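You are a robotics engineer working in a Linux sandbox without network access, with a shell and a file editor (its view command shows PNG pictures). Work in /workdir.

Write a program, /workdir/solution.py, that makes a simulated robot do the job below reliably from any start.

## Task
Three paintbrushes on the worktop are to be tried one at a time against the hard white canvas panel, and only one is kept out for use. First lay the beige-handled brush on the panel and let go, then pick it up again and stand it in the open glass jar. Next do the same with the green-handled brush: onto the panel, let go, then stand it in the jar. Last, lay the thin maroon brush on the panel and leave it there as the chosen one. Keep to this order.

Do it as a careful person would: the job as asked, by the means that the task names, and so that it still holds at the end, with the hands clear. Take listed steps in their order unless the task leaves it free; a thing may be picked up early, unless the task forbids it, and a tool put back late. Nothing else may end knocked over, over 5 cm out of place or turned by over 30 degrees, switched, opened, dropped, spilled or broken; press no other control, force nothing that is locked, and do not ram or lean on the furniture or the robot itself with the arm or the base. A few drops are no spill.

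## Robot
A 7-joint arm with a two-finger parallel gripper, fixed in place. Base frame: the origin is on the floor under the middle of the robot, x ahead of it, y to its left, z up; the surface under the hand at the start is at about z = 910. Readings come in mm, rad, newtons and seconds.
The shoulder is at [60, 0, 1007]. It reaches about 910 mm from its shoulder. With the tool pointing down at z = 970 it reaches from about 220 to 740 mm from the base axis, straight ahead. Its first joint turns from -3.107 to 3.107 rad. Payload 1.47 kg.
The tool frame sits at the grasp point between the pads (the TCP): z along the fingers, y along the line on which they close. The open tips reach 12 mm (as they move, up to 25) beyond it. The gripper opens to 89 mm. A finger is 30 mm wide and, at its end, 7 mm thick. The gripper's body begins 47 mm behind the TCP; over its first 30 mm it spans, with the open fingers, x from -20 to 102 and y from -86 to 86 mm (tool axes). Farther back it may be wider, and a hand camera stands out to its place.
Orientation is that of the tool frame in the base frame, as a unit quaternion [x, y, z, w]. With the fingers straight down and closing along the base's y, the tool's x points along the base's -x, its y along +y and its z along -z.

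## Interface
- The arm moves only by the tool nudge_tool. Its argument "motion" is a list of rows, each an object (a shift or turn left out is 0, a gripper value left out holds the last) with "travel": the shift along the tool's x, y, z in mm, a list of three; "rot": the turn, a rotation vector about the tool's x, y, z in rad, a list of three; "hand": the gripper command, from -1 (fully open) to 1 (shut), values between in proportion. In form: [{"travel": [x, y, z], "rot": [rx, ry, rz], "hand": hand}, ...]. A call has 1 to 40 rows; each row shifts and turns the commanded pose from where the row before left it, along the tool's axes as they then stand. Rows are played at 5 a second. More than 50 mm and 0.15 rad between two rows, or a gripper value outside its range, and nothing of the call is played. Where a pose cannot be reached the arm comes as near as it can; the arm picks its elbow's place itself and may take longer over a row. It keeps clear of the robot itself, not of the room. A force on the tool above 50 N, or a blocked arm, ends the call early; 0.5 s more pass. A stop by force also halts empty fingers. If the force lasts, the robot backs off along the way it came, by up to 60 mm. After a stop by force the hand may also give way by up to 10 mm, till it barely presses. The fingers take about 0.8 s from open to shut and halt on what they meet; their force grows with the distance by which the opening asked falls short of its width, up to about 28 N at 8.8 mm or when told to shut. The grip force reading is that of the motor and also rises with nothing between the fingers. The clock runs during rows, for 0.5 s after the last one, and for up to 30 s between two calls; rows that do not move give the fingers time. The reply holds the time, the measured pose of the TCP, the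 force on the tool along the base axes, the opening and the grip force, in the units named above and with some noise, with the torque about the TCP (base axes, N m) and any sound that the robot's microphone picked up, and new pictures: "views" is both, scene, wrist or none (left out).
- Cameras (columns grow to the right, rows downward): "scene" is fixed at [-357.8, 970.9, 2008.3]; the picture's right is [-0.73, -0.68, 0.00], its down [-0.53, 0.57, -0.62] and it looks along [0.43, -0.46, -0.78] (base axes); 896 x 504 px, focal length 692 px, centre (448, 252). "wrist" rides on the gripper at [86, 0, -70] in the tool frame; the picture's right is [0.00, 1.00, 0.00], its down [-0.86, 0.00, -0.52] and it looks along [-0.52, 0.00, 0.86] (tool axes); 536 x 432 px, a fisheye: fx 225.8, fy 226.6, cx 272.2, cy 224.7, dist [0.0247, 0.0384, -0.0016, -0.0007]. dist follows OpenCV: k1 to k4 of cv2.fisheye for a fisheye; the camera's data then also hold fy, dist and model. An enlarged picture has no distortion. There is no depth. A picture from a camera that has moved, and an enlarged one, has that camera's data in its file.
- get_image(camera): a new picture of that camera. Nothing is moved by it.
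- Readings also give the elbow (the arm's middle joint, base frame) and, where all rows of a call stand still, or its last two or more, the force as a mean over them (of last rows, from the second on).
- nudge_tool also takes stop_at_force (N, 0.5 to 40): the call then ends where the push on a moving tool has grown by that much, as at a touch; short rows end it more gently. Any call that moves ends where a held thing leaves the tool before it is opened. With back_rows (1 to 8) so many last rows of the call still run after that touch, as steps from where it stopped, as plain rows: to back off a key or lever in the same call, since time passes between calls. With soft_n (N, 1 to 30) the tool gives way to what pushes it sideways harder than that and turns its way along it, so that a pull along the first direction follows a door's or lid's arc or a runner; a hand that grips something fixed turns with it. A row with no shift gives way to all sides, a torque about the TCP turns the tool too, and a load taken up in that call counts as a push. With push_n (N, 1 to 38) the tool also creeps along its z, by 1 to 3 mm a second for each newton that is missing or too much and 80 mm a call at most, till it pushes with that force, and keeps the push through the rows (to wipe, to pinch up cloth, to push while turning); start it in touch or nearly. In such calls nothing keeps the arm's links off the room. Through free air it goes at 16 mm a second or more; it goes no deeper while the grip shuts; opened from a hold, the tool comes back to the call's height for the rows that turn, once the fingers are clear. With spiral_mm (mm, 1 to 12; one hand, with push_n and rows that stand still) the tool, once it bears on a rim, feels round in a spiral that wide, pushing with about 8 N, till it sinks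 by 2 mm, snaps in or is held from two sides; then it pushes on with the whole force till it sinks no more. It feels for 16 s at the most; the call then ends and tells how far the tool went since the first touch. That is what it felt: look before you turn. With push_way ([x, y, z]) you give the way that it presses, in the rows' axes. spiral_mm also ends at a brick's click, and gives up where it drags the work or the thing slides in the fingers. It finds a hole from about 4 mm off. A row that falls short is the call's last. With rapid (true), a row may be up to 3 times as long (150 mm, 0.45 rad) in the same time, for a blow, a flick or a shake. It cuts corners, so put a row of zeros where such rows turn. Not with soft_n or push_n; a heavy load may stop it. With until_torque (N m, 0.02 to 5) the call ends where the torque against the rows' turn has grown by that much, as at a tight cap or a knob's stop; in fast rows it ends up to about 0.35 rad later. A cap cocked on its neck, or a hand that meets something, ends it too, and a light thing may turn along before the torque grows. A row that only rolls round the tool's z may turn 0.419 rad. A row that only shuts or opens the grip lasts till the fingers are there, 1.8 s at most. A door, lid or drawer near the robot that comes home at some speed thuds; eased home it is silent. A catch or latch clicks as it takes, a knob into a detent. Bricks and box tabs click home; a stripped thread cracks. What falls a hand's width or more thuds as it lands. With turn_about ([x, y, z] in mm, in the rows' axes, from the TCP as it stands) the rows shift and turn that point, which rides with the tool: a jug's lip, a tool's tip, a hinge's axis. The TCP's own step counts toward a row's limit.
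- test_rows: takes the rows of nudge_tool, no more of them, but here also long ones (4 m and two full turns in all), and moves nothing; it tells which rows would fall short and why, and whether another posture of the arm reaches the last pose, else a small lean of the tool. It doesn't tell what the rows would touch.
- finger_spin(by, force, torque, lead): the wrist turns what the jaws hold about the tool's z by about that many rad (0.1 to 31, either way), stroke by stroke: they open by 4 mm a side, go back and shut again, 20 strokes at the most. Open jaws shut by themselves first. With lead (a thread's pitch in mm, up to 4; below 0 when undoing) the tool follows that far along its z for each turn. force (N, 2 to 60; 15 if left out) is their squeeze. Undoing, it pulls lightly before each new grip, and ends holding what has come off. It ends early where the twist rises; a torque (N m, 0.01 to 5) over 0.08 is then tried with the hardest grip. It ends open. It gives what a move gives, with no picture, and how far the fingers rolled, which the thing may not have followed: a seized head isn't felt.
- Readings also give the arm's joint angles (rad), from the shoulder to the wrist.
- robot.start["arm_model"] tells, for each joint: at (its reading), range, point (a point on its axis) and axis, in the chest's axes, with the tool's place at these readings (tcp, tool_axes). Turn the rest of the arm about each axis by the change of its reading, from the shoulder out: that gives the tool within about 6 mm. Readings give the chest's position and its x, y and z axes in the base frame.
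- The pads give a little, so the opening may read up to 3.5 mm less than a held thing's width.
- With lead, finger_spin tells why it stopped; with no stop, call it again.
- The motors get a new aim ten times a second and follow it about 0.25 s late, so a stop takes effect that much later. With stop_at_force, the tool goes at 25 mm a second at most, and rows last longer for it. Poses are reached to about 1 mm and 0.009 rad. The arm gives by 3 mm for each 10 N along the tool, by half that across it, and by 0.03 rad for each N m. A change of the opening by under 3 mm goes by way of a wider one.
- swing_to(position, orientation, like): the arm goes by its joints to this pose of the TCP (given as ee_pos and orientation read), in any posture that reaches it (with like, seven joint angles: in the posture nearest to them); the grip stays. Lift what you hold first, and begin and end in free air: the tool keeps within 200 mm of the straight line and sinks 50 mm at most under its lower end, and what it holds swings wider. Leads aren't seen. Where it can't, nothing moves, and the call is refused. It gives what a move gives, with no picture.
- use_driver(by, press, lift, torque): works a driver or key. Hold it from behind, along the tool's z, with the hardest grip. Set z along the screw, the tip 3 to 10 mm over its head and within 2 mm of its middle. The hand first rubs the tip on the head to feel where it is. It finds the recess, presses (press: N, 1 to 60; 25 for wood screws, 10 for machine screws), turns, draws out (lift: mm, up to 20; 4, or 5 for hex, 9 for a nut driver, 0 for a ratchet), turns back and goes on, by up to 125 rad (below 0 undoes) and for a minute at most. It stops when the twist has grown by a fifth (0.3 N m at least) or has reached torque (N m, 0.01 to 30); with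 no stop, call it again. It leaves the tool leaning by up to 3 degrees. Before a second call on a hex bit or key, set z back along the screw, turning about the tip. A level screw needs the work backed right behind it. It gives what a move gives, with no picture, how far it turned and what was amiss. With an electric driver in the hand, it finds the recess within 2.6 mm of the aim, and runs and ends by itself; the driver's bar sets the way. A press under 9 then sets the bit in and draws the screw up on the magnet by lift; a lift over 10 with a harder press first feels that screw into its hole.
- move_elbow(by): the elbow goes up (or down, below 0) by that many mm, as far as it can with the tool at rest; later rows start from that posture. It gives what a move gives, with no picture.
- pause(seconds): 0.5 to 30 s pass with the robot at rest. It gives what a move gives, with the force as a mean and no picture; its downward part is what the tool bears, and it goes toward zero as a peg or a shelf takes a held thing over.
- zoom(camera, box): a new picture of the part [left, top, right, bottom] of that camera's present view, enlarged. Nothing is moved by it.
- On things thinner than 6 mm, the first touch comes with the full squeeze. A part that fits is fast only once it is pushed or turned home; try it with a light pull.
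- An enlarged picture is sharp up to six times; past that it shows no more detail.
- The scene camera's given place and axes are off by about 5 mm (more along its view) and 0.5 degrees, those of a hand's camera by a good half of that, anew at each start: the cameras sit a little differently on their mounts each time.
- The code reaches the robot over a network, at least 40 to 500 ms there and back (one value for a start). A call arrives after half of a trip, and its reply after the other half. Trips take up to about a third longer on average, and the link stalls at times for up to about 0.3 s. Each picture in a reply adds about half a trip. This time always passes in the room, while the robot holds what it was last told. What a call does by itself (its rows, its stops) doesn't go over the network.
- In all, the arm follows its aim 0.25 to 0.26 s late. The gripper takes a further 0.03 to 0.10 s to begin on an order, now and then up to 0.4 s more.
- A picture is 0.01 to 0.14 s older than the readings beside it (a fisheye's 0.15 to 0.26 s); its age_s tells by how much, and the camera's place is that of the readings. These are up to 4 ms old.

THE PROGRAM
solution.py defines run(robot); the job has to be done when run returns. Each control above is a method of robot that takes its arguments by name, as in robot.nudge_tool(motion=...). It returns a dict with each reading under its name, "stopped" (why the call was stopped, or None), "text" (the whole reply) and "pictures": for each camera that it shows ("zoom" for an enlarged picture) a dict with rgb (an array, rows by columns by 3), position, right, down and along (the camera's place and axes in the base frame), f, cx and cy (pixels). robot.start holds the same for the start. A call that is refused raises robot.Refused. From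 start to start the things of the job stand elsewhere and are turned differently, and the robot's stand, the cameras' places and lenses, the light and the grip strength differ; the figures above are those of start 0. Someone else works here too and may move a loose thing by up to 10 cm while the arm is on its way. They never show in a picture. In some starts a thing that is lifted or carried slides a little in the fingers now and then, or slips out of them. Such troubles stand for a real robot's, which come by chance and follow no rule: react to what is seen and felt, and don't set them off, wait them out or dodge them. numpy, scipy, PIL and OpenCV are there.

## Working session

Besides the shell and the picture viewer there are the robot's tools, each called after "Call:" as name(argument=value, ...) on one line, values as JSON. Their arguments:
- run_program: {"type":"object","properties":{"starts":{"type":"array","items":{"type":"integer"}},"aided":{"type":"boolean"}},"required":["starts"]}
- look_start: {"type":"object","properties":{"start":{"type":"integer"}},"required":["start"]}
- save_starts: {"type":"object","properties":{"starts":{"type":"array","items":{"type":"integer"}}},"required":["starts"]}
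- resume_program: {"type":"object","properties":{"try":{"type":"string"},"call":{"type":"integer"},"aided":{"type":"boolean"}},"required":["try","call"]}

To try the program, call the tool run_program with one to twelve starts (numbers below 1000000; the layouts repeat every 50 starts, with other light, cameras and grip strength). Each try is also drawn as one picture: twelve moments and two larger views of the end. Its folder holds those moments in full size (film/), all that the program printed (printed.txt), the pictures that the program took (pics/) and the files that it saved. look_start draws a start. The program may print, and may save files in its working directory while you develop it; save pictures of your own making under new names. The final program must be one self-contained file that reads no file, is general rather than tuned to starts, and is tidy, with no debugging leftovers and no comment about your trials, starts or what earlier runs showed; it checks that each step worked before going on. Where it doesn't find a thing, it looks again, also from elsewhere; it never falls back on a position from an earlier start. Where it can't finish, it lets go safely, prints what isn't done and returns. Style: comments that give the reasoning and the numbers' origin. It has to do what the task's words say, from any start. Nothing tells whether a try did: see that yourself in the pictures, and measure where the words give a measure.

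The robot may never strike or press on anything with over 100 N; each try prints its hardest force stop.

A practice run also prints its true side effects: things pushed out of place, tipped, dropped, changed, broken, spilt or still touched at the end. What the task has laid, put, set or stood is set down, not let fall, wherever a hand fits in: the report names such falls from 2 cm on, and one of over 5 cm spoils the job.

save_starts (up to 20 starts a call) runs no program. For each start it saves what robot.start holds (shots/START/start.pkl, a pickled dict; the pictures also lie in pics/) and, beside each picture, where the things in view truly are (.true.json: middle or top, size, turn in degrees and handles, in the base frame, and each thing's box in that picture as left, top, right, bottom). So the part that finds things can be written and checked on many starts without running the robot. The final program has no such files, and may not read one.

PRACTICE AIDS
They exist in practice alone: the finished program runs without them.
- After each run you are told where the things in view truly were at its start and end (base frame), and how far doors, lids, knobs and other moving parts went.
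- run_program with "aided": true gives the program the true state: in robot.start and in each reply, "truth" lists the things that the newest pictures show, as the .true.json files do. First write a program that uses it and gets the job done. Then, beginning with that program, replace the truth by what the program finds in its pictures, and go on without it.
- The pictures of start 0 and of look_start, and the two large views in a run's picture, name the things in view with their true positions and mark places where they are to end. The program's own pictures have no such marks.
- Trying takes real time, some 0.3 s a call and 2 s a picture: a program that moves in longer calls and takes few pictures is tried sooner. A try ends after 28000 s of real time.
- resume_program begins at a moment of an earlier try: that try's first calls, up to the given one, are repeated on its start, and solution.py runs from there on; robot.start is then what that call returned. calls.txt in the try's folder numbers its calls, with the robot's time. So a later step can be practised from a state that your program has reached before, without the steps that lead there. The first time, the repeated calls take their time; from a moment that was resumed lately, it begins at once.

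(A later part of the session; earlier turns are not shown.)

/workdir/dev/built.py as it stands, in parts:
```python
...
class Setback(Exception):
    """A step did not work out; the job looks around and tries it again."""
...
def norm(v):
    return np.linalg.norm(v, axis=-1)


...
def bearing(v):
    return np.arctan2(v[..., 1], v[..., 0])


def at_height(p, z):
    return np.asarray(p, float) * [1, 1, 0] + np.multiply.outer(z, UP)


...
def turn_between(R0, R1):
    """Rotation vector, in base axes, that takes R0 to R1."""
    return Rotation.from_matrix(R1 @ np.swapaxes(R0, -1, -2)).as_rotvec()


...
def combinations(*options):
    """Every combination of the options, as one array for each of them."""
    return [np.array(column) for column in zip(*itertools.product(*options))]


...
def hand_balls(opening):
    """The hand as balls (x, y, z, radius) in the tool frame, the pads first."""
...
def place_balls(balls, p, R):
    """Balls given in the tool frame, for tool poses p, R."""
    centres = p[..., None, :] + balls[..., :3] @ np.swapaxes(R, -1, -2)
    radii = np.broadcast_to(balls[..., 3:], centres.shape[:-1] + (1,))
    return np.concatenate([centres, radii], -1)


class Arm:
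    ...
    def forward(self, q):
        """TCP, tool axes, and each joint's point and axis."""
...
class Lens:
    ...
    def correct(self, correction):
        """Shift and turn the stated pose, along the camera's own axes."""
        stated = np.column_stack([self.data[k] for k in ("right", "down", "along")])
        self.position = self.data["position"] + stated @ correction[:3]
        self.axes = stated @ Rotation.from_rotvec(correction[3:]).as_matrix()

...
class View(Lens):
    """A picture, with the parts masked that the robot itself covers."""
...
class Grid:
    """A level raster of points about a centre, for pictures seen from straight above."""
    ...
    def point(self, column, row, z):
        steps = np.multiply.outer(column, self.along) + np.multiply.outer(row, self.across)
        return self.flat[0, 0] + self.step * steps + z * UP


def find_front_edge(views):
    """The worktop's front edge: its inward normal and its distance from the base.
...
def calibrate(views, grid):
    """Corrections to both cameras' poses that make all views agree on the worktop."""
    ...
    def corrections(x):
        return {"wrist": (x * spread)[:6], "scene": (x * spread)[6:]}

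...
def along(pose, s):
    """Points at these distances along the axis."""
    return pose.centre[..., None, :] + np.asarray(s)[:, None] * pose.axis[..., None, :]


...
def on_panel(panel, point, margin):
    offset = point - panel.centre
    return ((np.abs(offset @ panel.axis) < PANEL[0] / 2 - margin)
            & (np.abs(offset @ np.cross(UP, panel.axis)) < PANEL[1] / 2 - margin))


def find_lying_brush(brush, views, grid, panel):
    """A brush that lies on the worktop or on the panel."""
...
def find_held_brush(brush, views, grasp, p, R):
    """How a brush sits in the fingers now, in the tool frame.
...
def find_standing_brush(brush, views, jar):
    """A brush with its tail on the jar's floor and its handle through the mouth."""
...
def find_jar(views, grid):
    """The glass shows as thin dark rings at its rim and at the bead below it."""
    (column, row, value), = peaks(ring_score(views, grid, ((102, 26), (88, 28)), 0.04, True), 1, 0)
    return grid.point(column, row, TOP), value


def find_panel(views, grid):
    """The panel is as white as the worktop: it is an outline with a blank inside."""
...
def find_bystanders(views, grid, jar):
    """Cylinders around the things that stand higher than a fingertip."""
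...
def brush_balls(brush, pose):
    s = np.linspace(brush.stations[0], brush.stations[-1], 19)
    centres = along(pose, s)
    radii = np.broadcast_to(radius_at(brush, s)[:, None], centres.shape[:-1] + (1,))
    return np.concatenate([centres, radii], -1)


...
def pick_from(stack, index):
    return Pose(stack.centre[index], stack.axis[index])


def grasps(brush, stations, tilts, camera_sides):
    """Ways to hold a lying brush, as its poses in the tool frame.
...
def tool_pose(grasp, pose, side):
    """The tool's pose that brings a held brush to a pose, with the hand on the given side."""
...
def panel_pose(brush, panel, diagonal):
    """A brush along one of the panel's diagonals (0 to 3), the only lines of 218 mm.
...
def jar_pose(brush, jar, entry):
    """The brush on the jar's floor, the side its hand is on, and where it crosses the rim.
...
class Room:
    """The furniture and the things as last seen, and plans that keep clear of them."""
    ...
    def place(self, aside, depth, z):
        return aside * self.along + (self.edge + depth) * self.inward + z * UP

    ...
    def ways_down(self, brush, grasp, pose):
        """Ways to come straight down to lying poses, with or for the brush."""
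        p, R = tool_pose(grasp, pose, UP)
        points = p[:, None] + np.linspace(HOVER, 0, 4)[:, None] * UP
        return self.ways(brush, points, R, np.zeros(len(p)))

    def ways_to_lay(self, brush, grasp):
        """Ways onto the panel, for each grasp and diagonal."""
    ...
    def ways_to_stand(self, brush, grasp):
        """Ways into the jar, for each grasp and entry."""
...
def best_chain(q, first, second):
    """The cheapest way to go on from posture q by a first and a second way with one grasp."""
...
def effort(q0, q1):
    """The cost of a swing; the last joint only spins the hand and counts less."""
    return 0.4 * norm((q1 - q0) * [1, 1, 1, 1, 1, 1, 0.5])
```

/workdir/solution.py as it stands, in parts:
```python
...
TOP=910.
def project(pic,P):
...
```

```bash
cd /workdir/dev; cat > parts/4_hand.py <<'E'


# ----------------------------------------------------------------------------
# Driving the robot
# ----------------------------------------------------------------------------

class Hand:
    """The robot's controls in base coordinates, with its latest readings."""

    def __init__(self, robot):
        self.robot, self.arm = robot, Arm(robot.start)
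        self.corrections = {"wrist": np.zeros(6), "scene": np.zeros(6)}
        self.read(robot.start)

    def read(self, reply):
        self.p, self.q = np.array(reply["ee_pos"]), np.array(reply["joint angles"])
        self.R = Rotation.from_quat(reply["orientation"]).as_matrix()
        self.opening, self.force = reply["opening"], np.array(reply["force"])
        self.stopped = reply.get("stopped")

    def settle(self):
        """Wait out the arm's lag and a picture's age, 0.26 s each."""
        self.read(self.robot.pause(seconds=0.5))

    def glide(self, p, R=None, step=18.0, touch=None):
        """Go straight to a pose; with touch (N), say whether something stopped the hand."""
        spin = self.R.T @ turn_between(self.R, self.R if R is None else R)
        count = int(np.clip(np.ceil(max(norm(p - self.p) / step, norm(spin) / 0.08)), 1, 40))
        frames = self.R @ Rotation.from_rotvec(np.outer(range(count), spin / count)).as_matrix()
        rows = [{"travel": ((p - self.p) / count @ frame).tolist(), "rot": (spin / count).tolist()}
                for frame in frames]
        guard = {"stop_at_force": touch} if touch else {}
        self.read(self.robot.nudge_tool(motion=rows, **guard))
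        stopped = self.stopped
        self.settle()
        self.stopped = stopped
        return bool(stopped)

    def set_opening(self, opening):
        self.read(self.robot.nudge_tool(motion=[{"hand": 1 - 2 * opening / FULL_OPENING}]))
        self.settle()

    def swing(self, q):
        p, R = self.arm.forward(q[None])[:2]
        self.read(self.robot.swing_to(position=p[0].tolist(), like=q.tolist(),
                                      orientation=Rotation.from_matrix(R[0]).as_quat().tolist()))

    def view(self, camera, picture):
        hand = place_balls(hand_balls(self.opening), self.p, self.R)
        # The last three balls are the hand's camera, which doesn't see itself.
        balls = hand[:-3] if camera == "wrist" else np.vstack([hand, self.arm.balls(self.q[None])[0]])
        return View(camera, picture, self.corrections[camera], balls)

    def picture(self, camera):
        return self.view(camera, self.robot.get_image(camera=camera)["pictures"][camera])

    def enlarged(self, camera, box):
        reply = self.robot.zoom(camera=camera, box=[float(edge) for edge in box])
        return self.view(camera, reply["pictures"]["zoom"])

    def close_up(self, view, points):
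        """An enlarged picture of the points, as a list that is empty if they are out of view."""
        pixels = view.project(points)
        pixels = np.clip(pixels[pixels[:, 0] > -1e3], 0, view.size)
        if not len(pixels) or np.ptp(pixels, axis=0).min() < 20:
            return []
        return [self.enlarged(view.camera, [*pixels.min(0), *pixels.max(0)])]
E
cat > parts/5_job.py <<'E'


# ----------------------------------------------------------------------------
# The job
# ----------------------------------------------------------------------------

# Least scores at which a thing counts as seen: about half of a clear sighting.
BRUSH_SEEN, PANEL_SEEN, JAR_SEEN = 0.3, 0.16, 0.16
TOUCH = 3.0      # N; six times the noise of the force reading
REACH = 130.0    # around a thing's last place: it may have been moved by 100 mm

LAY_GRASPS = (-25, 0, 20, 38), (0, -20, 20), (1, -1)
# The fingers have to stay above the jar's rim, and the camera looks toward the tail.
JAR_GRASPS = (20, 35, 46), (20, 35, 45), (1,)


def box_around(centre, half, height):
    """The corners of a box that stands on a point."""
    return centre + np.column_stack(combinations((-half, half), (-half, half), (0, height)))


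def shift_between(brush, a, b):
    """How far the ends of a brush are apart in two poses."""
    ends = [brush.stations[0], brush.stations[-1]]
    return norm(along(a, ends) - along(b, ends)).max()


def stacked(pose):
    return Pose(pose.centre[None], pose.axis[None])


class Job:
    def __init__(self, robot):
        self.robot, self.hand = robot, Hand(robot)
        first = [self.hand.view(name, robot.start["pictures"][name]) for name in ("scene", "wrist")]
        self.scene = first[0]
        self.room = Room(self.hand.arm, *find_front_edge(first))
        # The part of the worktop that the arm reaches, and a little beyond its edge.
        self.worktop = Grid(self.room.place(0, 290, TOP), self.room.along, (640, 330), 1.5)
        self.held = self.grasp = None
        self.calibrated = False

    # -- Getting about -------------------------------------------------------

    def balls(self):
        balls = hand_balls(self.hand.opening)
        return np.vstack([balls, brush_balls(self.held, self.grasp)]) if self.held else balls

    def travel(self, goals):
        """Swing to the first of these postures that can be got to, and say which it was."""
        for k, goal in enumerate(goals[:6]):
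            route = self.room.route(self.hand.q, goal, self.balls(), self.held)
            if route is None:
                continue
            try:
                for q in route:
                    self.hand.swing(q)
                    self.check_grip()
                    if self.hand.stopped:
                        raise Setback(f"the arm was stopped on its way ({self.hand.stopped})")
            except self.robot.Refused:
                continue
            self.hand.settle()
            return k
        raise Setback("no free way for the arm")

    def take_best(self, ways, cost):
        """Go to the start of the cheapest of the ways, and return its index."""
        order = np.argsort(cost)[:np.isfinite(cost).sum()]
        return order[self.travel(ways.q[order])]

    def glide(self, p, R=None):
        """A move through free air."""
        stopped = self.hand.glide(p, R)
        self.check_grip()
        if stopped or norm(self.hand.p - p) > 6:
            raise Setback(f"the hand fell short of its aim ({self.hand.stopped})")

    def feel(self, p, way, early):
        """Creep on to p along `way`. Something has to stop the hand within `early` mm of it."""
        touched = False
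        # 3 mm rows while far off; the 1 mm rows keep a touch under 10 N despite the lag.
        for aim, step in ((p - 9 * way, 3.0), (p + 14 * way, 1.0)):
            while not touched and (aim - self.hand.p) @ way > 3:
                start = self.hand.p
                touched = self.hand.glide(aim - max((aim - start) @ way - 110, 0) * way,
                                          step=step, touch=TOUCH)
                self.check_grip()
                if not touched and (self.hand.p - start) @ way < 1:
                    raise Setback("the arm can't go on")
        short = (p - self.hand.p) @ way
        if not touched or short > early:
            self.hand.glide(self.hand.p - (JAR_STROKE - short if early > 15 else 40) * way)
            raise Setback(f"touched something {short:.0f} mm early" if touched else "felt no surface")

    def check_grip(self):
        # Even the thin handle keeps the fingers 4 mm apart.
        if self.held and self.hand.opening < 2.5:
            name, self.held = self.held.name, None
            raise Setback(f"the {name} slipped out of the fingers")

    # -- Looking -------------------------------------------------------------

    def view_from(self, aside, depth):
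        """Go to where the hand's camera looks down on this part of the worktop."""
        p = self.room.place(aside, depth, TOP + 285)
        # Turned outward as the arm is, and tilted to make up for the camera's slant.
        R = (Rotation.from_euler("z", bearing(self.room.inward) + aside / 900)
             * Rotation.from_euler("x", np.pi) * Rotation.from_euler("y", 0.42)).as_matrix()
        ways = self.room.ways(None, p[None, None], R[None], np.zeros(1))
        self.take_best(ways, ways.cost + effort(self.hand.q, ways.q))

    def survey(self, nearer=0):
        """Sweep the worktop in a zigzag and find everything anew."""
        hand, room, views = self.hand, self.room, []
        hand.set_opening(FULL_OPENING)
        stations = [(-360, 130), (-216, 250), (-72, 110), (72, 270), (216, 110), (360, 230)]
        if hand.p @ room.along > 0:
            stations.reverse()
        for k, (aside, depth) in enumerate(stations):
            try:
                self.view_from(aside + nearer, depth - nearer)
            except Setback:
                continue
            views += [hand.picture("wrist"), hand.enlarged("wrist", (134, 50, 410, 326))]
            # The scene camera gets each third of the worktop while the arm is off it.
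            third = stations[(k + 3) % 6][0]
            views += hand.close_up(self.scene, box_around(room.place(third, 300, TOP), 200, 220))
        if not self.calibrated:
            sharp = [view for view in views if not view.fisheye]
            hand.corrections, self.calibrated = calibrate(sharp, self.worktop), True
            for view in views + [self.scene]:
                view.correct(hand.corrections[view.camera])
        return views

    def look(self, centre, half, height=0):
        """New pictures of a place from both cameras."""
        wide = self.hand.picture("wrist")
        return [wide, *self.hand.close_up(wide, box_around(centre, half, height)),
                *self.hand.close_up(self.scene, box_around(centre, half + 70, height))]

    def near(self, centre, half):
        return Grid(centre, self.room.along, (half + REACH,) * 2, 1.5)

    def take_stock(self):
        """Find all things; where one isn't seen, look again from other places."""
        room, missing = self.room, []
        for nearer in (0, 50, -40):
            views = self.survey(nearer)
            (panel, panel_score), (jar, jar_score) = find_panel(views, self.worktop), find_jar(views, self.worktop)
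            missing = ["panel"] * int(panel_score < PANEL_SEEN) + ["jar"] * int(jar_score < JAR_SEEN)
            brushes = {}
            for brush in (BEIGE_BRUSH, GREEN_BRUSH, MAROON_BRUSH):
                pose, score = max(find_lying_brush(brush, views, self.worktop, panel),
                                  find_standing_brush(brush, views, jar), key=lambda found: found[1])
                brushes[brush] = pose
                missing += [brush.name] * int(score < BRUSH_SEEN)
            if not missing:
                room.panel, room.jar, room.brushes = panel, jar, brushes
                room.bystanders = find_bystanders(views, self.worktop, jar)
                return
        raise Setback("can't find the " + " and the ".join(missing))

    def see_panel(self, views):
        """Update the panel's place, and return how far its corners have moved."""
        old = self.room.panel
        panel, score = find_panel(views, self.near(old.centre, 100))
        if score < PANEL_SEEN:
            raise Setback("the panel isn't in sight")
        # The panel looks the same turned end for end; keep the diagonals' numbers.
        self.room.panel = panel = panel._replace(axis=panel.axis * np.sign(panel.axis @ old.axis + 1e-6))
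        return norm(panel.centre - old.centre) + 109 * norm(panel.axis - old.axis)

    def see_jar(self, views):
        """Update the jar and what stands in it, and return how far it has moved."""
        room, old = self.room, self.room.jar
        jar, score = find_jar(views, self.near(old, 40))
        if score < JAR_SEEN:
            raise Setback("the jar isn't in sight")
        room.jar = jar
        for brush, pose in room.brushes.items():
            if pose.axis[2] > 0.5 and brush != self.held:
                pose, score = find_standing_brush(brush, views, jar)
                if score > BRUSH_SEEN:
                    room.brushes[brush] = pose
        return norm(jar - old)

    def see_lying(self, brush, views):
        """Update a lying brush's place, and return how far its ends have moved."""
        old = self.room.brushes[brush]
        pose, score = find_lying_brush(brush, views, self.near(old.centre, 100), self.room.panel)
        if score < BRUSH_SEEN:
            raise Setback(f"the {brush.name} isn't in sight")
        self.room.brushes[brush] = pose
        return shift_between(brush, old, pose)

    def see_held(self, views):
        self.check_grip()
        grasp, score = find_held_brush(self.held, views, self.grasp, self.hand.p, self.hand.R)
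        if score < BRUSH_SEEN:
            raise Setback(f"the {self.held.name} isn't seen in the fingers")
        self.grasp = grasp

    # -- Steps ---------------------------------------------------------------

    def plan_pick(self, brush, for_jar, then_jar):
        """Ways to take a brush, costed with the rest of what is to be done with it."""
        room = self.room
        options = grasps(brush, *(JAR_GRASPS if for_jar else LAY_GRASPS))
        ways = room.ways_down(brush, options, room.brushes[brush])
        if for_jar:
            onward, _ = room.ways_to_stand(brush, options)
        else:
            onward, diagonal = room.ways_to_lay(brush, options)
            onward = onward._replace(cost=onward.cost + then_jar[diagonal])
        # Upright fingers near the brush's middle hold it best.
        awkward = 0.006 * np.abs((options.centre - PAD) * options.axis + 0).sum(1) * 0
        tilt = np.abs(options.axis[:, 2])
        station = ((PAD - options.centre) * options.axis).sum(1)
        awkward = (0.3 if for_jar else 1.5) * tilt + 0.004 * np.abs(station - 15)
        return options, ways, best_chain(self.hand.q, ways, onward) + awkward[ways.choice]

    def regrasp_costs(self, brush):
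        """For each diagonal of the panel, the cost of going on from there to the jar."""
        room, options = self.room, grasps(brush, *JAR_GRASPS)
        onward, _ = room.ways_to_stand(brush, options)
        costs = [best_chain(None, room.ways_down(brush, options, panel_pose(brush, room.panel, k)), onward)
                 for k in range(4)]
        return np.array([cost.min(initial=20) for cost in costs])

    def pick(self, brush, for_jar, then_jar=None):
        hand, room = self.hand, self.room
        hand.set_opening(SPREAD)
        for _ in range(4):
            options, ways, cost = self.plan_pick(brush, for_jar, then_jar)
            grasp = pick_from(options, ways.choice[self.take_best(ways, cost)])
            # Look from above and again just short of it; plan anew if it has been moved.
            for height in (25, 0):
                moved = self.see_lying(brush, self.look(room.brushes[brush].centre, 110))
                if moved > 25:
                    break
                p, R = tool_pose(grasp, room.brushes[brush], UP)
                self.glide(p + max(height, 15) * UP, R)
            else:
                break
            self.glide(at_height(hand.p, max(hand.p[2], TOP + 115)))
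        else:
            raise Setback(f"the {brush.name} doesn't stay in place")
        self.feel(p, -UP, 12)
        self.glide(hand.p + 1.0 * UP)
        hand.set_opening(0)
        pose = room.brushes[brush]
        self.held, self.grasp = brush, Pose((pose.centre - hand.p) @ hand.R, pose.axis @ hand.R)
        self.check_grip()
        self.glide(hand.p + HOVER * UP)
        self.see_held(self.look(pose.centre + HOVER * UP, 110))

    def release(self, pose):
        self.room.brushes[self.held] = pose
        self.held = None
        self.hand.set_opening(SPREAD)

    def lay(self, then_jar):
        """Lay the held brush on the panel, let go, and see that it lies there."""
        hand, room, brush = self.hand, self.room, self.held
        for _ in range(4):
            ways, diagonals = room.ways_to_lay(brush, stacked(self.grasp))
            diagonal = diagonals[self.take_best(ways, ways.cost + then_jar[diagonals] + effort(hand.q, ways.q))]
            for height in (25, 0):
                views = self.look(room.panel.centre, 110)
                self.see_held(views)
                if self.see_panel(views) > 25:
                    break
                pose = panel_pose(brush, room.panel, diagonal)
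                p, R = tool_pose(self.grasp, pose, UP)
                self.glide(p + max(height, 15) * UP, R)
            else:
                break
            self.glide(at_height(hand.p, max(hand.p[2], TOP + 115)))
        else:
            raise Setback("the panel doesn't stay in place")
        self.feel(p, -UP, 15)
        self.release(pose)
        self.glide(hand.p + HOVER * UP)
        views = self.look(room.panel.centre, 110)
        self.see_panel(views)
        self.see_lying(brush, views)
        if not self.lies_on_panel(brush):
            raise Setback(f"the {brush.name} doesn't lie well on the panel")

    def lies_on_panel(self, brush):
        pose = self.room.brushes[brush]
        return pose.axis[2] < 0.5 and on_panel(self.room.panel, along(pose, [-70, 80]), 0).all()

    def stand(self):
        """Stand the held brush in the jar, let go, and see that it stands there."""
        hand, room, brush = self.hand, self.room, self.held
        for _ in range(4):
            ways, entries = room.ways_to_stand(brush, stacked(self.grasp))
            entry = Entry(*np.array(entries)[:, self.take_best(ways, ways.cost + effort(hand.q, ways.q))])
            views = self.look(room.jar, 60, 330)
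            self.see_held(views)
            if self.see_jar(views) < 20:
                break
        else:
            raise Setback("the jar doesn't stay in place")
        pose, side, mouth = jar_pose(brush, room.jar, entry)
        p, R = tool_pose(self.grasp, pose, side)
        self.glide(p + (JAR_STROKE - 10) * pose.axis, R)
        self.feel(p, -pose.axis, 20)
        self.release(pose)
        self.glide(hand.p - WITHDRAWAL * hand.R[:, 2])
        views = self.look(room.jar, 80, 240)
        self.see_jar(views)
        if find_standing_brush(brush, views, room.jar)[1] < BRUSH_SEEN:
            raise Setback(f"the {brush.name} isn't seen in the jar")

    def run(self):
        self.hand.glide(at_height(self.hand.p, max(self.hand.p[2], TOP + 290)))
        self.take_stock()
        for brush in (BEIGE_BRUSH, GREEN_BRUSH, MAROON_BRUSH):
            then_jar = np.zeros(4) if brush == MAROON_BRUSH else self.regrasp_costs(brush)
            self.pick(brush, False, then_jar)
            self.lay(then_jar)
            if brush != MAROON_BRUSH:
                self.pick(brush, True)
                self.stand()
        self.view_from(0, 110)


def run(robot):
    try:
        Job(robot).run()
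    except Setback as reason:
        print("Not done:", reason)
E
cat > debug.py <<'E'


# ---- development only: logging ----
import pickle, time, traceback
_run = run
def run(robot):
    log = {'calls': [], 'looks': []}
    truth = {}
    def f(v, n=0): return '[' + ' '.join(f'{x:.{n}f}' for x in np.ravel(v)) + ']'
    def note(*a): print(f"{log.get('t', 0):6.1f}", *a)
    class Spy:
        start = robot.start; Refused = robot.Refused
        def __getattr__(self, name):
            def call(**kw):
                try: r = getattr(robot, name)(**kw)
                except robot.Refused as x:
                    note('REFUSED', name, x); raise
                if r.get('truth') is not None: log['truth'] = r['truth'] + log.get('truth', [])[:60]
                if 'time_s' in r: log['t'] = r['time_s']
                if name == 'swing_to':
                    d = np.abs(np.array(r['joint angles']) - kw['like']).max()
                    note('  swing', f(r['ee_pos']), f(r['joint angles'], 1), f'dq {d:.2f}' if d > .05 else '', r['stopped'] or '')
                elif name == 'nudge_tool' and (r['stopped'] or 'hand' in kw['motion'][0]):
                    note('  nudge', f(r['ee_pos'], 1), 'F', f(r['force'], 1), 'open', r['opening'], r['gripper_force'], r['stopped'] or '')
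                if 'sound' in r or 'thud' in r['text']: note('  SOUND', r.get('sound'), [l for l in r['text'].split('\n') if 'thud' in l])
                return r
            return call
    def true(word, c):
        L = [x for x in log.get('truth', []) if word in x['name'] and 'centre' in x]
        L = [x for x in L[:12] if norm(np.array(x['centre']) - c) < 150] or L
        return min(L[:3], key=lambda x: norm(np.array(x['centre']) - c)) if L else None
    def wrap(name, show):
        old = globals()[name]
        def new(*a):
            r = old(*a); note(' ', name[5:], show(a, r)); return r
        globals()[name] = new
    def versus(word, c):
        x = true(word, c)
        return '' if x is None else f" err {f(c - x['centre'])} yaw {x['yaw']:.0f} tilt {x['tilt']}"
    def brush(a, r): return f"{a[0].name[:5]} {r[1]:.2f} {f(r[0].centre)} yaw {np.degrees(bearing(r[0].axis)):.0f} tilt {np.degrees(np.arcsin(r[0].axis[2])):.0f}" + versus('paintbrush', r[0].centre)
    def held(a, r):
        c, d = a[3] + a[4] @ r[0].centre, a[4] @ r[0].axis
        return (f"{a[0].name[:5]} {r[1]:.2f} station {(PAD - r[0].centre) @ r[0].axis:.0f} (slid {(r[0].centre - a[2].centre) @ r[0].axis:.0f}) pivot {np.degrees(np.cross(a[2].axis, r[0].axis)[1]):.1f}"
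                f" yaw {np.degrees(bearing(d)):.0f} tilt {np.degrees(np.arcsin(d[2])):.0f}" + versus('paintbrush', c))
    wrap('find_lying_brush', brush); wrap('find_standing_brush', brush); wrap('find_held_brush', held)
    wrap('find_panel', lambda a, r: f"{r[1]:.2f} {f(r[0].centre)} yaw {np.degrees(bearing(r[0].axis)) - 90:.0f}" + versus('canvas', r[0].centre))
    wrap('find_jar', lambda a, r: f"{r[1]:.2f} {f(r[0])}" + versus('glass', r[0] + 51 * UP))
    def step(name):
        old = getattr(Job, name)
        def new(self, *a, **k):
            note(name.upper(), *[getattr(x, 'name', x) for x in a if not isinstance(x, np.ndarray)])
            return old(self, *a, **k)
        setattr(Job, name, new)
    for name in ('pick', 'lay', 'stand', 'take_stock', 'recover', 'put_down'):
        if hasattr(Job, name): step(name)
    def keeper(name):
        old = getattr(Job, name)
        def new(self, *a, **k):
            views = old(self, *a, **k)
            log['job'] = self
            pickle.dump(dict(kind=name, t=log['t'], p=self.hand.p, R=self.hand.R, q=self.hand.q, opening=self.hand.opening, corr=self.hand.corrections,
                             held=self.held and self.held.name, grasp=self.grasp and tuple(self.grasp), truth=log.get('truth'), n=self.room.inward, e=self.room.edge,
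                             views=[(v.camera, v.data, np.packbits(v.free > .99)) for v in views]), open(f"look{len(log['looks']):02d}.pkl", 'wb'))
            note(f"  look{len(log['looks']):02d}"); log['looks'].append(1)
            return views
        setattr(Job, name, new)
    keeper('look'); keeper('survey')
    try: _run(Spy())
    except Exception: print(traceback.format_exc())
E
cat > build.sh <<'E'
#!/bin/sh
cd /workdir/dev
if [ "$1" = final ]; then cat parts/*.py > ../solution.py; else cat parts/*.py debug.py > ../solution.py; fi
python -m py_compile ../solution.py && wc -l ../solution.py
E
chmod +x build.sh; ./build.sh; df -h /workdir | tail -1; du -sh /workdir/runs
```

```text
1405 ../solution.py
/dev/vda        252G  2.0G   80G   3% /
557M	/workdir/runs
```

Call:
run_program(starts=[0], aided=true)

```text
start 0: the program ran to its end; ended at 320 s after 283 calls; force stops 0; side effects: none; picture: runs/007_start0/film.png
truly, at the start (base frame, mm): flat paintbrush middle [91.0, 490.0, 917.0], turned 130.0 degrees; small canvas panel middle [304.0, 317.0, 912.0], turned -154.0 degrees; brush jar top [319.0, 538.0, 914.0], turned 53.0 degrees; flat paintbrush middle [116.0, 579.0, 917.0], turned 126.0 degrees; short maroon paintbrush middle [484.0, 439.0, 914.0], turned 174.0 degrees; rubber stamp middle [426.0, 108.0, 949.0], turned -45.0 degrees; ink pad middle [515.0, 203.0, 918.0], turned -45.0 degrees
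truly, at the end (base frame, mm): flat paintbrush middle [313.0, 559.0, 1023.0], turned 109.0 degrees; small canvas panel middle [303.0, 317.0, 912.0], turned -153.0 degrees; flat paintbrush middle [302.0, 552.0, 1025.0], turned 113.0 degrees; short maroon paintbrush middle [299.0, 318.0, 918.0], turned 153.0 degrees; rubber stamp middle [426.0, 108.0, 949.0], turned -45.0 degrees; glass jar middle [319.0, 538.0, 961.0], turned 53.0 degrees; ink pad middle [515.0, 203.0, 918.0], turned -45.0 degrees; green paint pump head middle [662.0, 400.0, 1095.0], slid to -0.0 (shut 0.0, open 20.0); water mister trigger middle [387.0, 671.0, 1090.0], turned to -0.0 degrees (shut 0.0, open 20.0); water mister middle [370.0, 646.0, 1022.0], turned -125.0 degrees
truly, parts that move: green paint pump head slides from 0 (shut) to 20 (open) mm: -0 at the start, -0 to -0 on the way, -0 at the end; water mister trigger turns from 0 (shut) to 20 (open) degrees: -0 at the start, -0 to -0 on the way, -0 at the end; tap spout turns from 0 (shut) to 60 (open) degrees: 0 at the start, 0 to 0 on the way, 0 at the end
h beige 0.60 [313 557 1023] yaw 109 tilt 65 err [1 -2 -0] yaw 110 tilt 64
 259.6   nudge [310.7 526.6 1083.1] F [-0.2 -0.1 1.4] open 12.1 28.2 stopped in row 8: the force on the tool changed by as much as was asked; the commanded pose now lies on the row's line, as far along as the tool got
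 261.9   nudge [310.7 526.7 1083.1] F [0.9 -0.8 -0.4] open 32.1 0.0 
 265.6   look22
 265.6   jar 0.16 [317 536 910] err [-2 -2 0] yaw 53 tilt 0
 265.6   standing_brush beige 0.39 [314 557 1022] yaw 111 tilt 64 err [1 -2 -1] yaw 109 tilt 65
 265.6   standing_brush green 0.38 [303 550 1025] yaw 115 tilt 68 err [1 -2 -0] yaw 113 tilt 68
 265.6   standing_brush green 0.38 [303 550 1025] yaw 115 tilt 67 err [1 -2 -0] yaw 113 tilt 68
 265.6 PICK maroon brush False
 267.4   nudge [327.2 476.8 1129.6] F [-0.1 0.7 0.3] open 32.1 0.0 
 270.6   swing [443 442 1026] [0.8 0.4 0.1 1.4 -0.0 1.4 1.0]  
 271.8   look23
 271.8   lying_brush maroo 0.55 [481 440 914] yaw 174 tilt 0 err [-3 1 0] yaw 174 tilt 1
 275.0   look24
 275.0   lying_brush maroo 0.45 [474 440 914] yaw 174 tilt 0 err [-10 1 0] yaw 174 tilt 1
 282.9   nudge [435.5 443.7 934.9] F [0.8 -0.2 1.0] open 32.0 0.0 stopped in row 12: the force on the tool changed by as much as was asked; the commanded pose now lies on the row's line, as far along as the tool got
 287.0   nudge [435.3 443.8 935.9] F [-0.5 -0.9 0.3] open 8.4 28.5 
 291.1   look25
 291.1   held_brush maroo 0.72 station 41 (slid -2) pivot -6.3 yaw 174 tilt 6 err [-9 1 -6] yaw 174 tilt 1
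 291.1 LAY
 293.5   swing [267 336 1031] [1.0 -0.3 0.1 2.2 -0.1 1.3 1.6]  
 294.6   look26
 294.6   held_brush maroo 0.83 station 54 (slid -13) pivot -4.3 yaw 153 tilt 4 err [4 -2 -14] yaw 152 tilt 5
 294.6   panel 0.25 [305 316 914] yaw -153 err [0 -2 2] yaw -154 tilt 0
 298.9   look27
 298.9   held_brush maroo 0.81 station 54 (slid 1) pivot -1.9 yaw 153 tilt 2 err [5 -2 -16] yaw 152 tilt 10
 298.9   panel 0.20 [305 317 914] yaw -153 err [0 -1 2] yaw -154 tilt 0
 308.4   nudge [252.7 343.9 941.5] F [-0.1 -0.2 1.2] open 8.4 27.4 stopped in row 16: the force on the tool changed by as much as was asked; the commanded pose now lies on the row's line, as far along as the tool got
 310.7   nudge [252.7 343.9 941.5] F [-0.8 0.1 0.2] open 32.1 0.1 
 314.6   look28
 314.6   panel 0.21 [303 314 914] yaw -153 err [-0 -3 2] yaw -153 tilt 0
 314.6   lying_brush maroo 0.63 [298 318 918] yaw 153 tilt 0 err [-1 -0 0] yaw 153 tilt 9
 319.0   swing [283 283 1196] [0.9 -0.7 0.0 2.1 -0.0 1.3 0.1]
```

View /workdir/runs/007_start0/film.png

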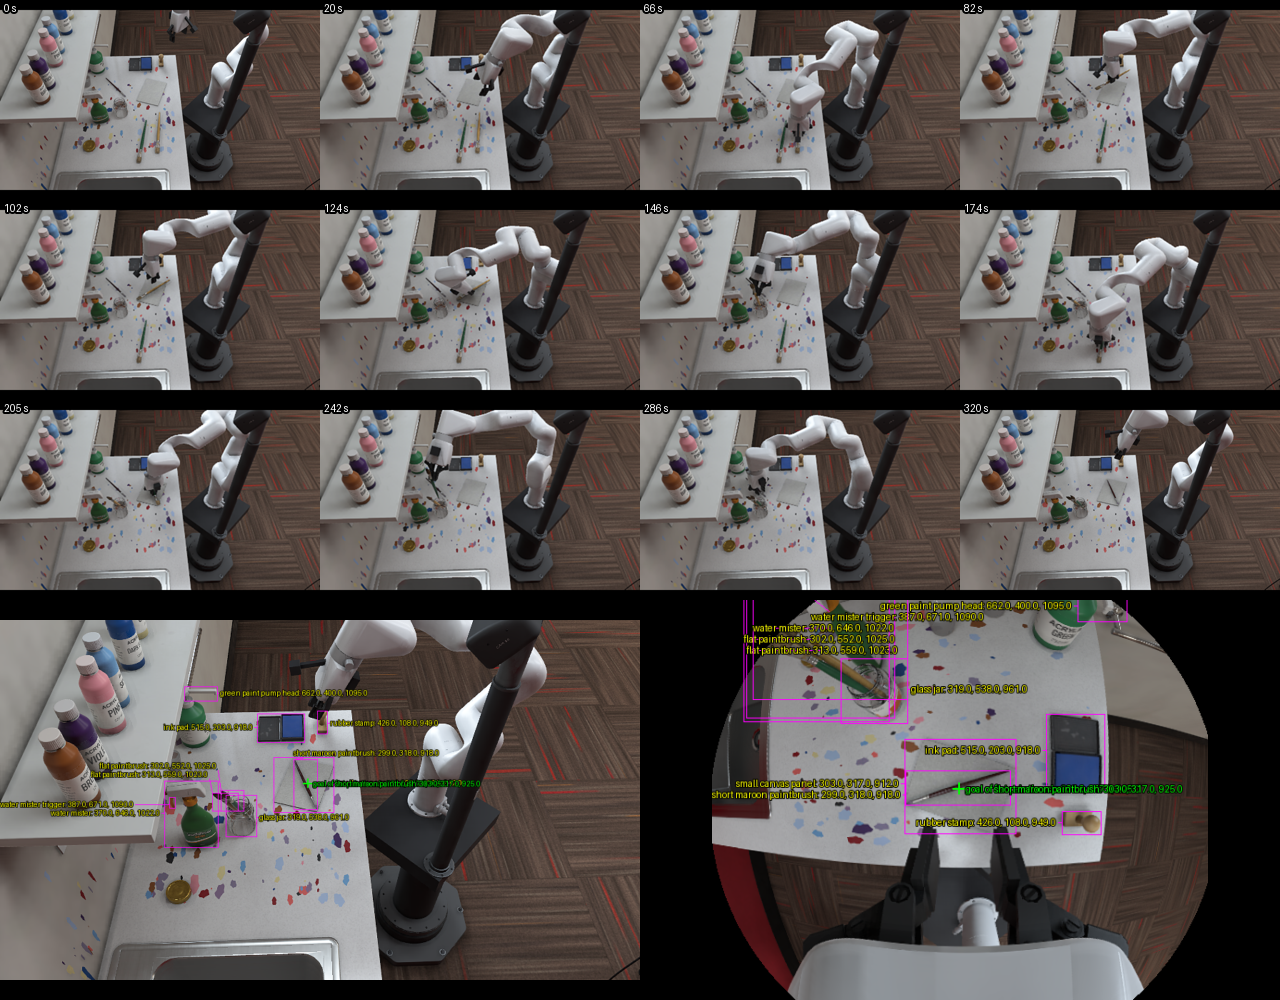

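```bash
cd /workdir; sed 's/stopped in row \([0-9]*\): the force on the tool changed.*/TOUCH row \1/' runs/007_start0/printed.txt | grep -v look | head -105; du -sh runs/007_start0
```

```text
   2.6 TAKE_STOCK
   3.4   nudge [298.4 117.4 1199.9] F [-0.9 0.0 -1.5] open 88.7 0.0 
   7.7   swing [552 42 1195] [0.8 -0.3 -0.6 1.8 -0.1 1.2 -0.2] dq 0.07 
  11.1   swing [535 227 1195] [0.9 -0.1 -0.4 1.7 -0.0 1.2 -0.1]  
  14.0   swing [333 231 1195] [0.7 -0.7 0.0 2.1 0.0 1.3 -0.0]  
  17.0   swing [346 447 1195] [1.0 -0.1 0.1 1.6 -0.1 1.2 0.2] dq 0.05 
  20.4   swing [131 436 1194] [1.2 -0.4 0.2 1.9 -0.1 1.2 0.4]  
  23.6   swing [114 624 1195] [1.2 0.3 0.4 1.2 -0.3 1.3 0.4]  
  24.6   panel 0.32 [304 315 914] yaw -153 err [-0 -2 2] yaw -154 tilt 0
  24.6   jar 0.45 [317 539 910] err [-2 1 0] yaw 53 tilt 0
  24.6   lying_brush beige 0.71 [90 489 917] yaw 130 tilt 0 err [-1 -1 -0] yaw 130 tilt 0
  24.6   standing_brush beige 0.06 [330 524 1029] yaw 19 tilt 73 err [-154 85 115] yaw 174 tilt 1
  24.6   lying_brush green 0.71 [114 578 917] yaw 126 tilt 0 err [-2 -1 -0] yaw 126 tilt 0
  24.6   standing_brush green 0.05 [321 525 1033] yaw 103 tilt 81 err [-163 86 119] yaw 174 tilt 1
  24.6   lying_brush maroo 0.66 [480 438 914] yaw 174 tilt 0 err [-4 -1 0] yaw 174 tilt 1
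  24.6   standing_brush maroo 0.04 [325 527 1008] yaw -10 tilt 70 err [-159 88 94] yaw 174 tilt 1
  24.6 PICK beige brush False
  54.7   nudge [112.4 622.3 1194.6] F [-0.3 -0.8 -0.9] open 31.5 0.0 
  58.1   swing [77 504 1026] [1.2 0.1 0.3 1.8 -0.0 1.3 -0.7] dq 0.08 
  59.2   lying_brush beige 0.54 [80 500 917] yaw 130 tilt 0 err [-11 10 -0] yaw 130 tilt 0
  62.4   lying_brush beige 0.57 [94 485 917] yaw 130 tilt 0 err [3 -5 -0] yaw 130 tilt 0
  70.6   nudge [79.4 500.6 934.8] F [0.7 -0.3 0.4] open 31.5 0.1 TOUCH row 12
  74.7   nudge [80.2 499.9 935.8] F [0.5 0.5 0.4] open 14.0 28.0 
  78.5   held_brush beige 0.50 station 20 (slid 1) pivot -0.7 yaw 130 tilt -1 err [3 -3 1] yaw 130 tilt 2
  78.5 LAY
  81.0   swing [303 319 1030] [0.9 -0.3 0.1 2.1 0.0 1.3 -0.5] dq 0.06 
  82.1   held_brush beige 0.52 station 18 (slid 1) pivot -0.4 yaw 82 tilt -0 err [-0 -5 -1] yaw 82 tilt 6
  82.1   panel 0.21 [303 314 914] yaw -153 err [-1 -3 2] yaw -154 tilt 0
  87.1   held_brush beige 0.54 station 18 (slid 1) pivot 0.6 yaw 82 tilt 1 err [-0 -4 -0] yaw 82 tilt 7
  87.1   panel 0.20 [304 314 914] yaw -153 err [0 -3 2] yaw -154 tilt 0
  95.8   nudge [305.0 314.8 939.5] F [0.1 -1.4 1.0] open 13.6 28.2 TOUCH row 12
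  97.9   nudge [305.1 314.9 939.5] F [0.8 -0.6 0.7] open 32.3 0.2 
 101.7   panel 0.18 [304 315 914] yaw -153 err [-0 -2 2] yaw -154 tilt 0
 101.7   lying_brush beige 0.71 [301 297 921] yaw 82 tilt 0 err [-2 -5 -0] yaw 82 tilt 9
 101.7 PICK beige brush True
 104.3   nudge [306.1 316.3 1029.8] F [-0.1 0.4 0.1] open 32.3 0.0 
 110.5   swing [306 333 1034] [1.7 0.4 -0.8 1.5 -0.1 1.9 2.6]  
 111.5   lying_brush beige 0.68 [303 303 921] yaw 82 tilt 0 err [0 1 -0] yaw 82 tilt 9
 114.7   lying_brush beige 0.66 [303 302 921] yaw 82 tilt 0 err [-0 -0 -0] yaw 82 tilt 9
 122.9   nudge [308.1 337.7 942.9] F [0.1 -0.8 0.5] open 32.3 0.1 TOUCH row 15
 127.1   nudge [307.8 337.9 943.6] F [-0.5 0.1 -0.1] open 13.0 28.0 
 130.9   held_brush beige 0.66 station 45 (slid -18) pivot -1.3 yaw 82 tilt 1 err [-2 -18 -3] yaw 82 tilt 11
 130.9 STAND
 133.1   swing [278 445 1173] [1.5 0.2 -0.7 1.3 0.5 1.8 2.4]  
 134.4   swing [312 557 1234] [1.5 0.2 -0.6 1.3 0.8 1.3 2.0] dq 0.06 
 135.5   held_brush beige 0.56 station 25 (slid 19) pivot 3.2 yaw 109 tilt 76 err [1 -0 0] yaw 109 tilt 78
 135.5   jar 0.48 [318 539 910] err [-1 1 0] yaw 53 tilt 0
 153.2   nudge [321.8 529.9 1072.2] F [-0.4 0.1 0.4] open 13.0 28.2 TOUCH row 12
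 155.5   nudge [321.0 530.5 1072.0] F [0.4 0.4 -0.6] open 32.1 0.1 
 159.1   jar 0.25 [319 537 910] err [-0 -1 0] yaw 53 tilt 0
 159.1   standing_brush beige 0.49 [313 557 1022] yaw 109 tilt 65 err [1 -2 -1] yaw 110 tilt 64
 159.1   standing_brush beige 0.49 [313 557 1022] yaw 112 tilt 65 err [1 -2 -1] yaw 110 tilt 64
 159.1 PICK green brush False
 161.1   nudge [338.3 482.8 1119.4] F [-0.6 0.4 -0.4] open 32.1 0.1 
 164.3   swing [235 539 1139] [1.5 0.0 -0.4 1.7 0.6 1.1 2.0]  
 165.9   swing [103 594 1025] [1.6 0.4 -0.1 1.3 0.0 1.4 2.4]  
 166.9   lying_brush green 0.66 [115 578 917] yaw 127 tilt 0 err [-1 -1 -0] yaw 126 tilt 0
 171.0   lying_brush green 0.57 [109 586 917] yaw 126 tilt 0 err [-7 7 -0] yaw 126 tilt 0
 179.2   nudge [97.1 602.3 935.1] F [-0.4 0.8 1.0] open 32.1 0.1 TOUCH row 13
 183.5   nudge [96.5 601.6 935.9] F [-0.7 0.8 0.0] open 13.6 28.1 
 187.7   held_brush green 0.65 station 35 (slid -16) pivot -6.7 yaw 126 tilt 7 err [3 -3 -10] yaw 126 tilt 1
 187.7 LAY
 190.1   swing [285 324 1035] [1.1 -0.3 -0.0 2.1 -0.1 1.3 1.5]  
 191.2   held_brush green 0.66 station 36 (slid -1) pivot 0.4 yaw 152 tilt -0 err [7 -2 -10] yaw 152 tilt 7
 191.2   panel 0.23 [304 315 914] yaw -153 err [0 -2 2] yaw -154 tilt 0
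 195.2   held_brush green 0.66 station 36 (slid -0) pivot -0.7 yaw 152 tilt 0 err [7 -3 -11] yaw 152 tilt 7
 195.2   panel 0.18 [304 314 914] yaw -153 err [0 -3 2] yaw -154 tilt 0
 205.3   nudge [283.6 323.0 940.7] F [0.0 0.0 0.8] open 13.6 27.5 TOUCH row 18
 207.8   nudge [283.6 323.1 940.6] F [-0.3 0.5 0.3] open 32.1 0.0 
 211.6   panel 0.19 [305 316 914] yaw -153 err [-0 -2 2] yaw -154 tilt 0
 211.6   lying_brush green 0.69 [312 308 921] yaw 152 tilt 0 err [-0 0 -0] yaw 153 tilt 7
 211.6 PICK green brush True
 214.3   nudge [283.5 324.2 1031.1] F [-0.4 -0.3 0.7] open 32.1 0.1 
 215.4 REFUSED swing_to it found no way there; nothing moved
 217.5   swing [270 330 1034] [0.3 -0.4 0.9 2.2 -0.3 1.3 1.7]  
 218.6   lying_brush green 0.66 [313 308 921] yaw 152 tilt 0 err [1 0 -0] yaw 153 tilt 7
 221.8   lying_brush green 0.68 [312 308 921] yaw 152 tilt 0 err [0 0 -0] yaw 153 tilt 7
 229.6   nudge [270.4 330.5 942.9] F [-0.3 -0.1 -0.2] open 32.1 0.1 TOUCH row 12
 233.8   nudge [270.4 330.7 943.8] F [0.7 -0.2 0.2] open 12.1 28.2 
 237.6   held_brush green 0.67 station 34 (slid 3) pivot 1.5 yaw 152 tilt -1 err [-2 1 -1] yaw 152 tilt 8
 237.6 STAND
 239.8   swing [296 444 1156] [0.1 -0.1 0.9 1.7 0.1 1.3 2.1]  
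 241.3   swing [304 549 1223] [0.1 0.1 0.9 1.5 0.6 1.1 2.1] dq 0.12 
 242.4   held_brush green 0.61 station 34 (slid 0) pivot 1.7 yaw 109 tilt 78 err [-1 1 2] yaw 109 tilt 81
 242.4   jar 0.37 [317 539 910] err [-2 1 0] yaw 53 tilt 0
 242.4   standing_brush beige 0.60 [313 557 1023] yaw 109 tilt 65 err [1 -2 -0] yaw 110 tilt 64
 259.6   nudge [310.7 526.6 1083.1] F [-0.2 -0.1 1.4] open 12.1 28.2 TOUCH row 8
 261.9   nudge [310.7 526.7 1083.1] F [0.9 -0.8 -0.4] open 32.1 0.0 
 265.6   jar 0.16 [317 536 910] err [-2 -2 0] yaw 53 tilt 0
 265.6   standing_brush beige 0.39 [314 557 1022] yaw 111 tilt 64 err [1 -2 -1] yaw 109 tilt 65
 265.6   standing_brush green 0.38 [303 550 1025] yaw 115 tilt 68 err [1 -2 -0] yaw 113 tilt 68
 265.6   standing_brush green 0.38 [303 550 1025] yaw 115 tilt 67 err [1 -2 -0] yaw 113 tilt 68
 265.6 PICK maroon brush False
 267.4   nudge [327.2 476.8 1129.6] F [-0.1 0.7 0.3] open 32.1 0.0 
 270.6   swing [443 442 1026] [0.8 0.4 0.1 1.4 -0.0 1.4 1.0]  
 271.8   lying_brush maroo 0.55 [481 440 914] yaw 174 tilt 0 err [-3 1 0] yaw 174 tilt 1
 275.0   lying_brush maroo 0.45 [474 440 914] yaw 174 tilt 0 err [-10 1 0] yaw 174 tilt 1
 282.9   nudge [435.5 443.7 934.9] F [0.8 -0.2 1.0] open 32.0 0.0 TOUCH row 12
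 287.0   nudge [435.3 443.8 935.9] F [-0.5 -0.9 0.3] open 8.4 28.5 
 291.1   held_brush maroo 0.72 station 41 (slid -2) pivot -6.3 yaw 174 tilt 6 err [-9 1 -6] yaw 174 tilt 1
 291.1 LAY
 293.5   swing [267 336 1031] [1.0 -0.3 0.1 2.2 -0.1 1.3 1.6]  
 294.6   held_brush maroo 0.83 station 54 (slid -13) pivot -4.3 yaw 153 tilt 4 err [4 -2 -14] yaw 152 tilt 5
 294.6   panel 0.25 [305 316 914] yaw -153 err [0 -2 2] yaw -154 tilt 0
 298.9   held_brush maroo 0.81 station 54 (slid 1) pivot -1.9 yaw 153 tilt 2 err [5 -2 -16] yaw 152 tilt 10
147M	runs/007_start0
```

```bash
cd /workdir/dev; python - <<'E'
s=open('debug.py').read()
s=s.replace('''def note(*a): print(f"{log.get('t', 0):6.1f}", *a)''','''out = open('log.txt', 'w')
    def note(*a): print(f"{log.get('t', 0):6.1f}", *[str(x).replace('the force on the tool changed by as much as was asked; the commanded pose now lies on the row\\'s line, as far along as the tool got', 'TOUCH') for x in a], file=out, flush=True)
    import builtins
    globals()['print'] = lambda *a, **k: builtins.print(*a, **k) if k else (builtins.print(f"{log.get('t', 0):.0f}", *a), note('PRINT', *a))''')
s=s.replace("note('REFUSED', name, x); raise","note('REFUSED', name, x, f(kw.get('like', []), 2), 'from', f(log.get('q', []), 2)); raise")
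s=s.replace("if 'time_s' in r: log['t'] = r['time_s']","if 'time_s' in r: log['t'] = r['time_s']; log['q'] = r['joint angles']")
open('debug.py','w').write(s)
s=open('parts/5_job.py').read()
s=s.replace("BRUSH_SEEN, PANEL_SEEN, JAR_SEEN = 0.3, 0.16, 0.16","BRUSH_SEEN, PANEL_SEEN, JAR_SEEN = 0.25, 0.1, 0.1")
s=s.replace("        awkward = 0.006 * np.abs((options.centre - PAD) * options.axis + 0).sum(1) * 0\n","")
open('parts/5_job.py','w').write(s)
E
./build.sh
```

```text
1407 ../solution.py
```

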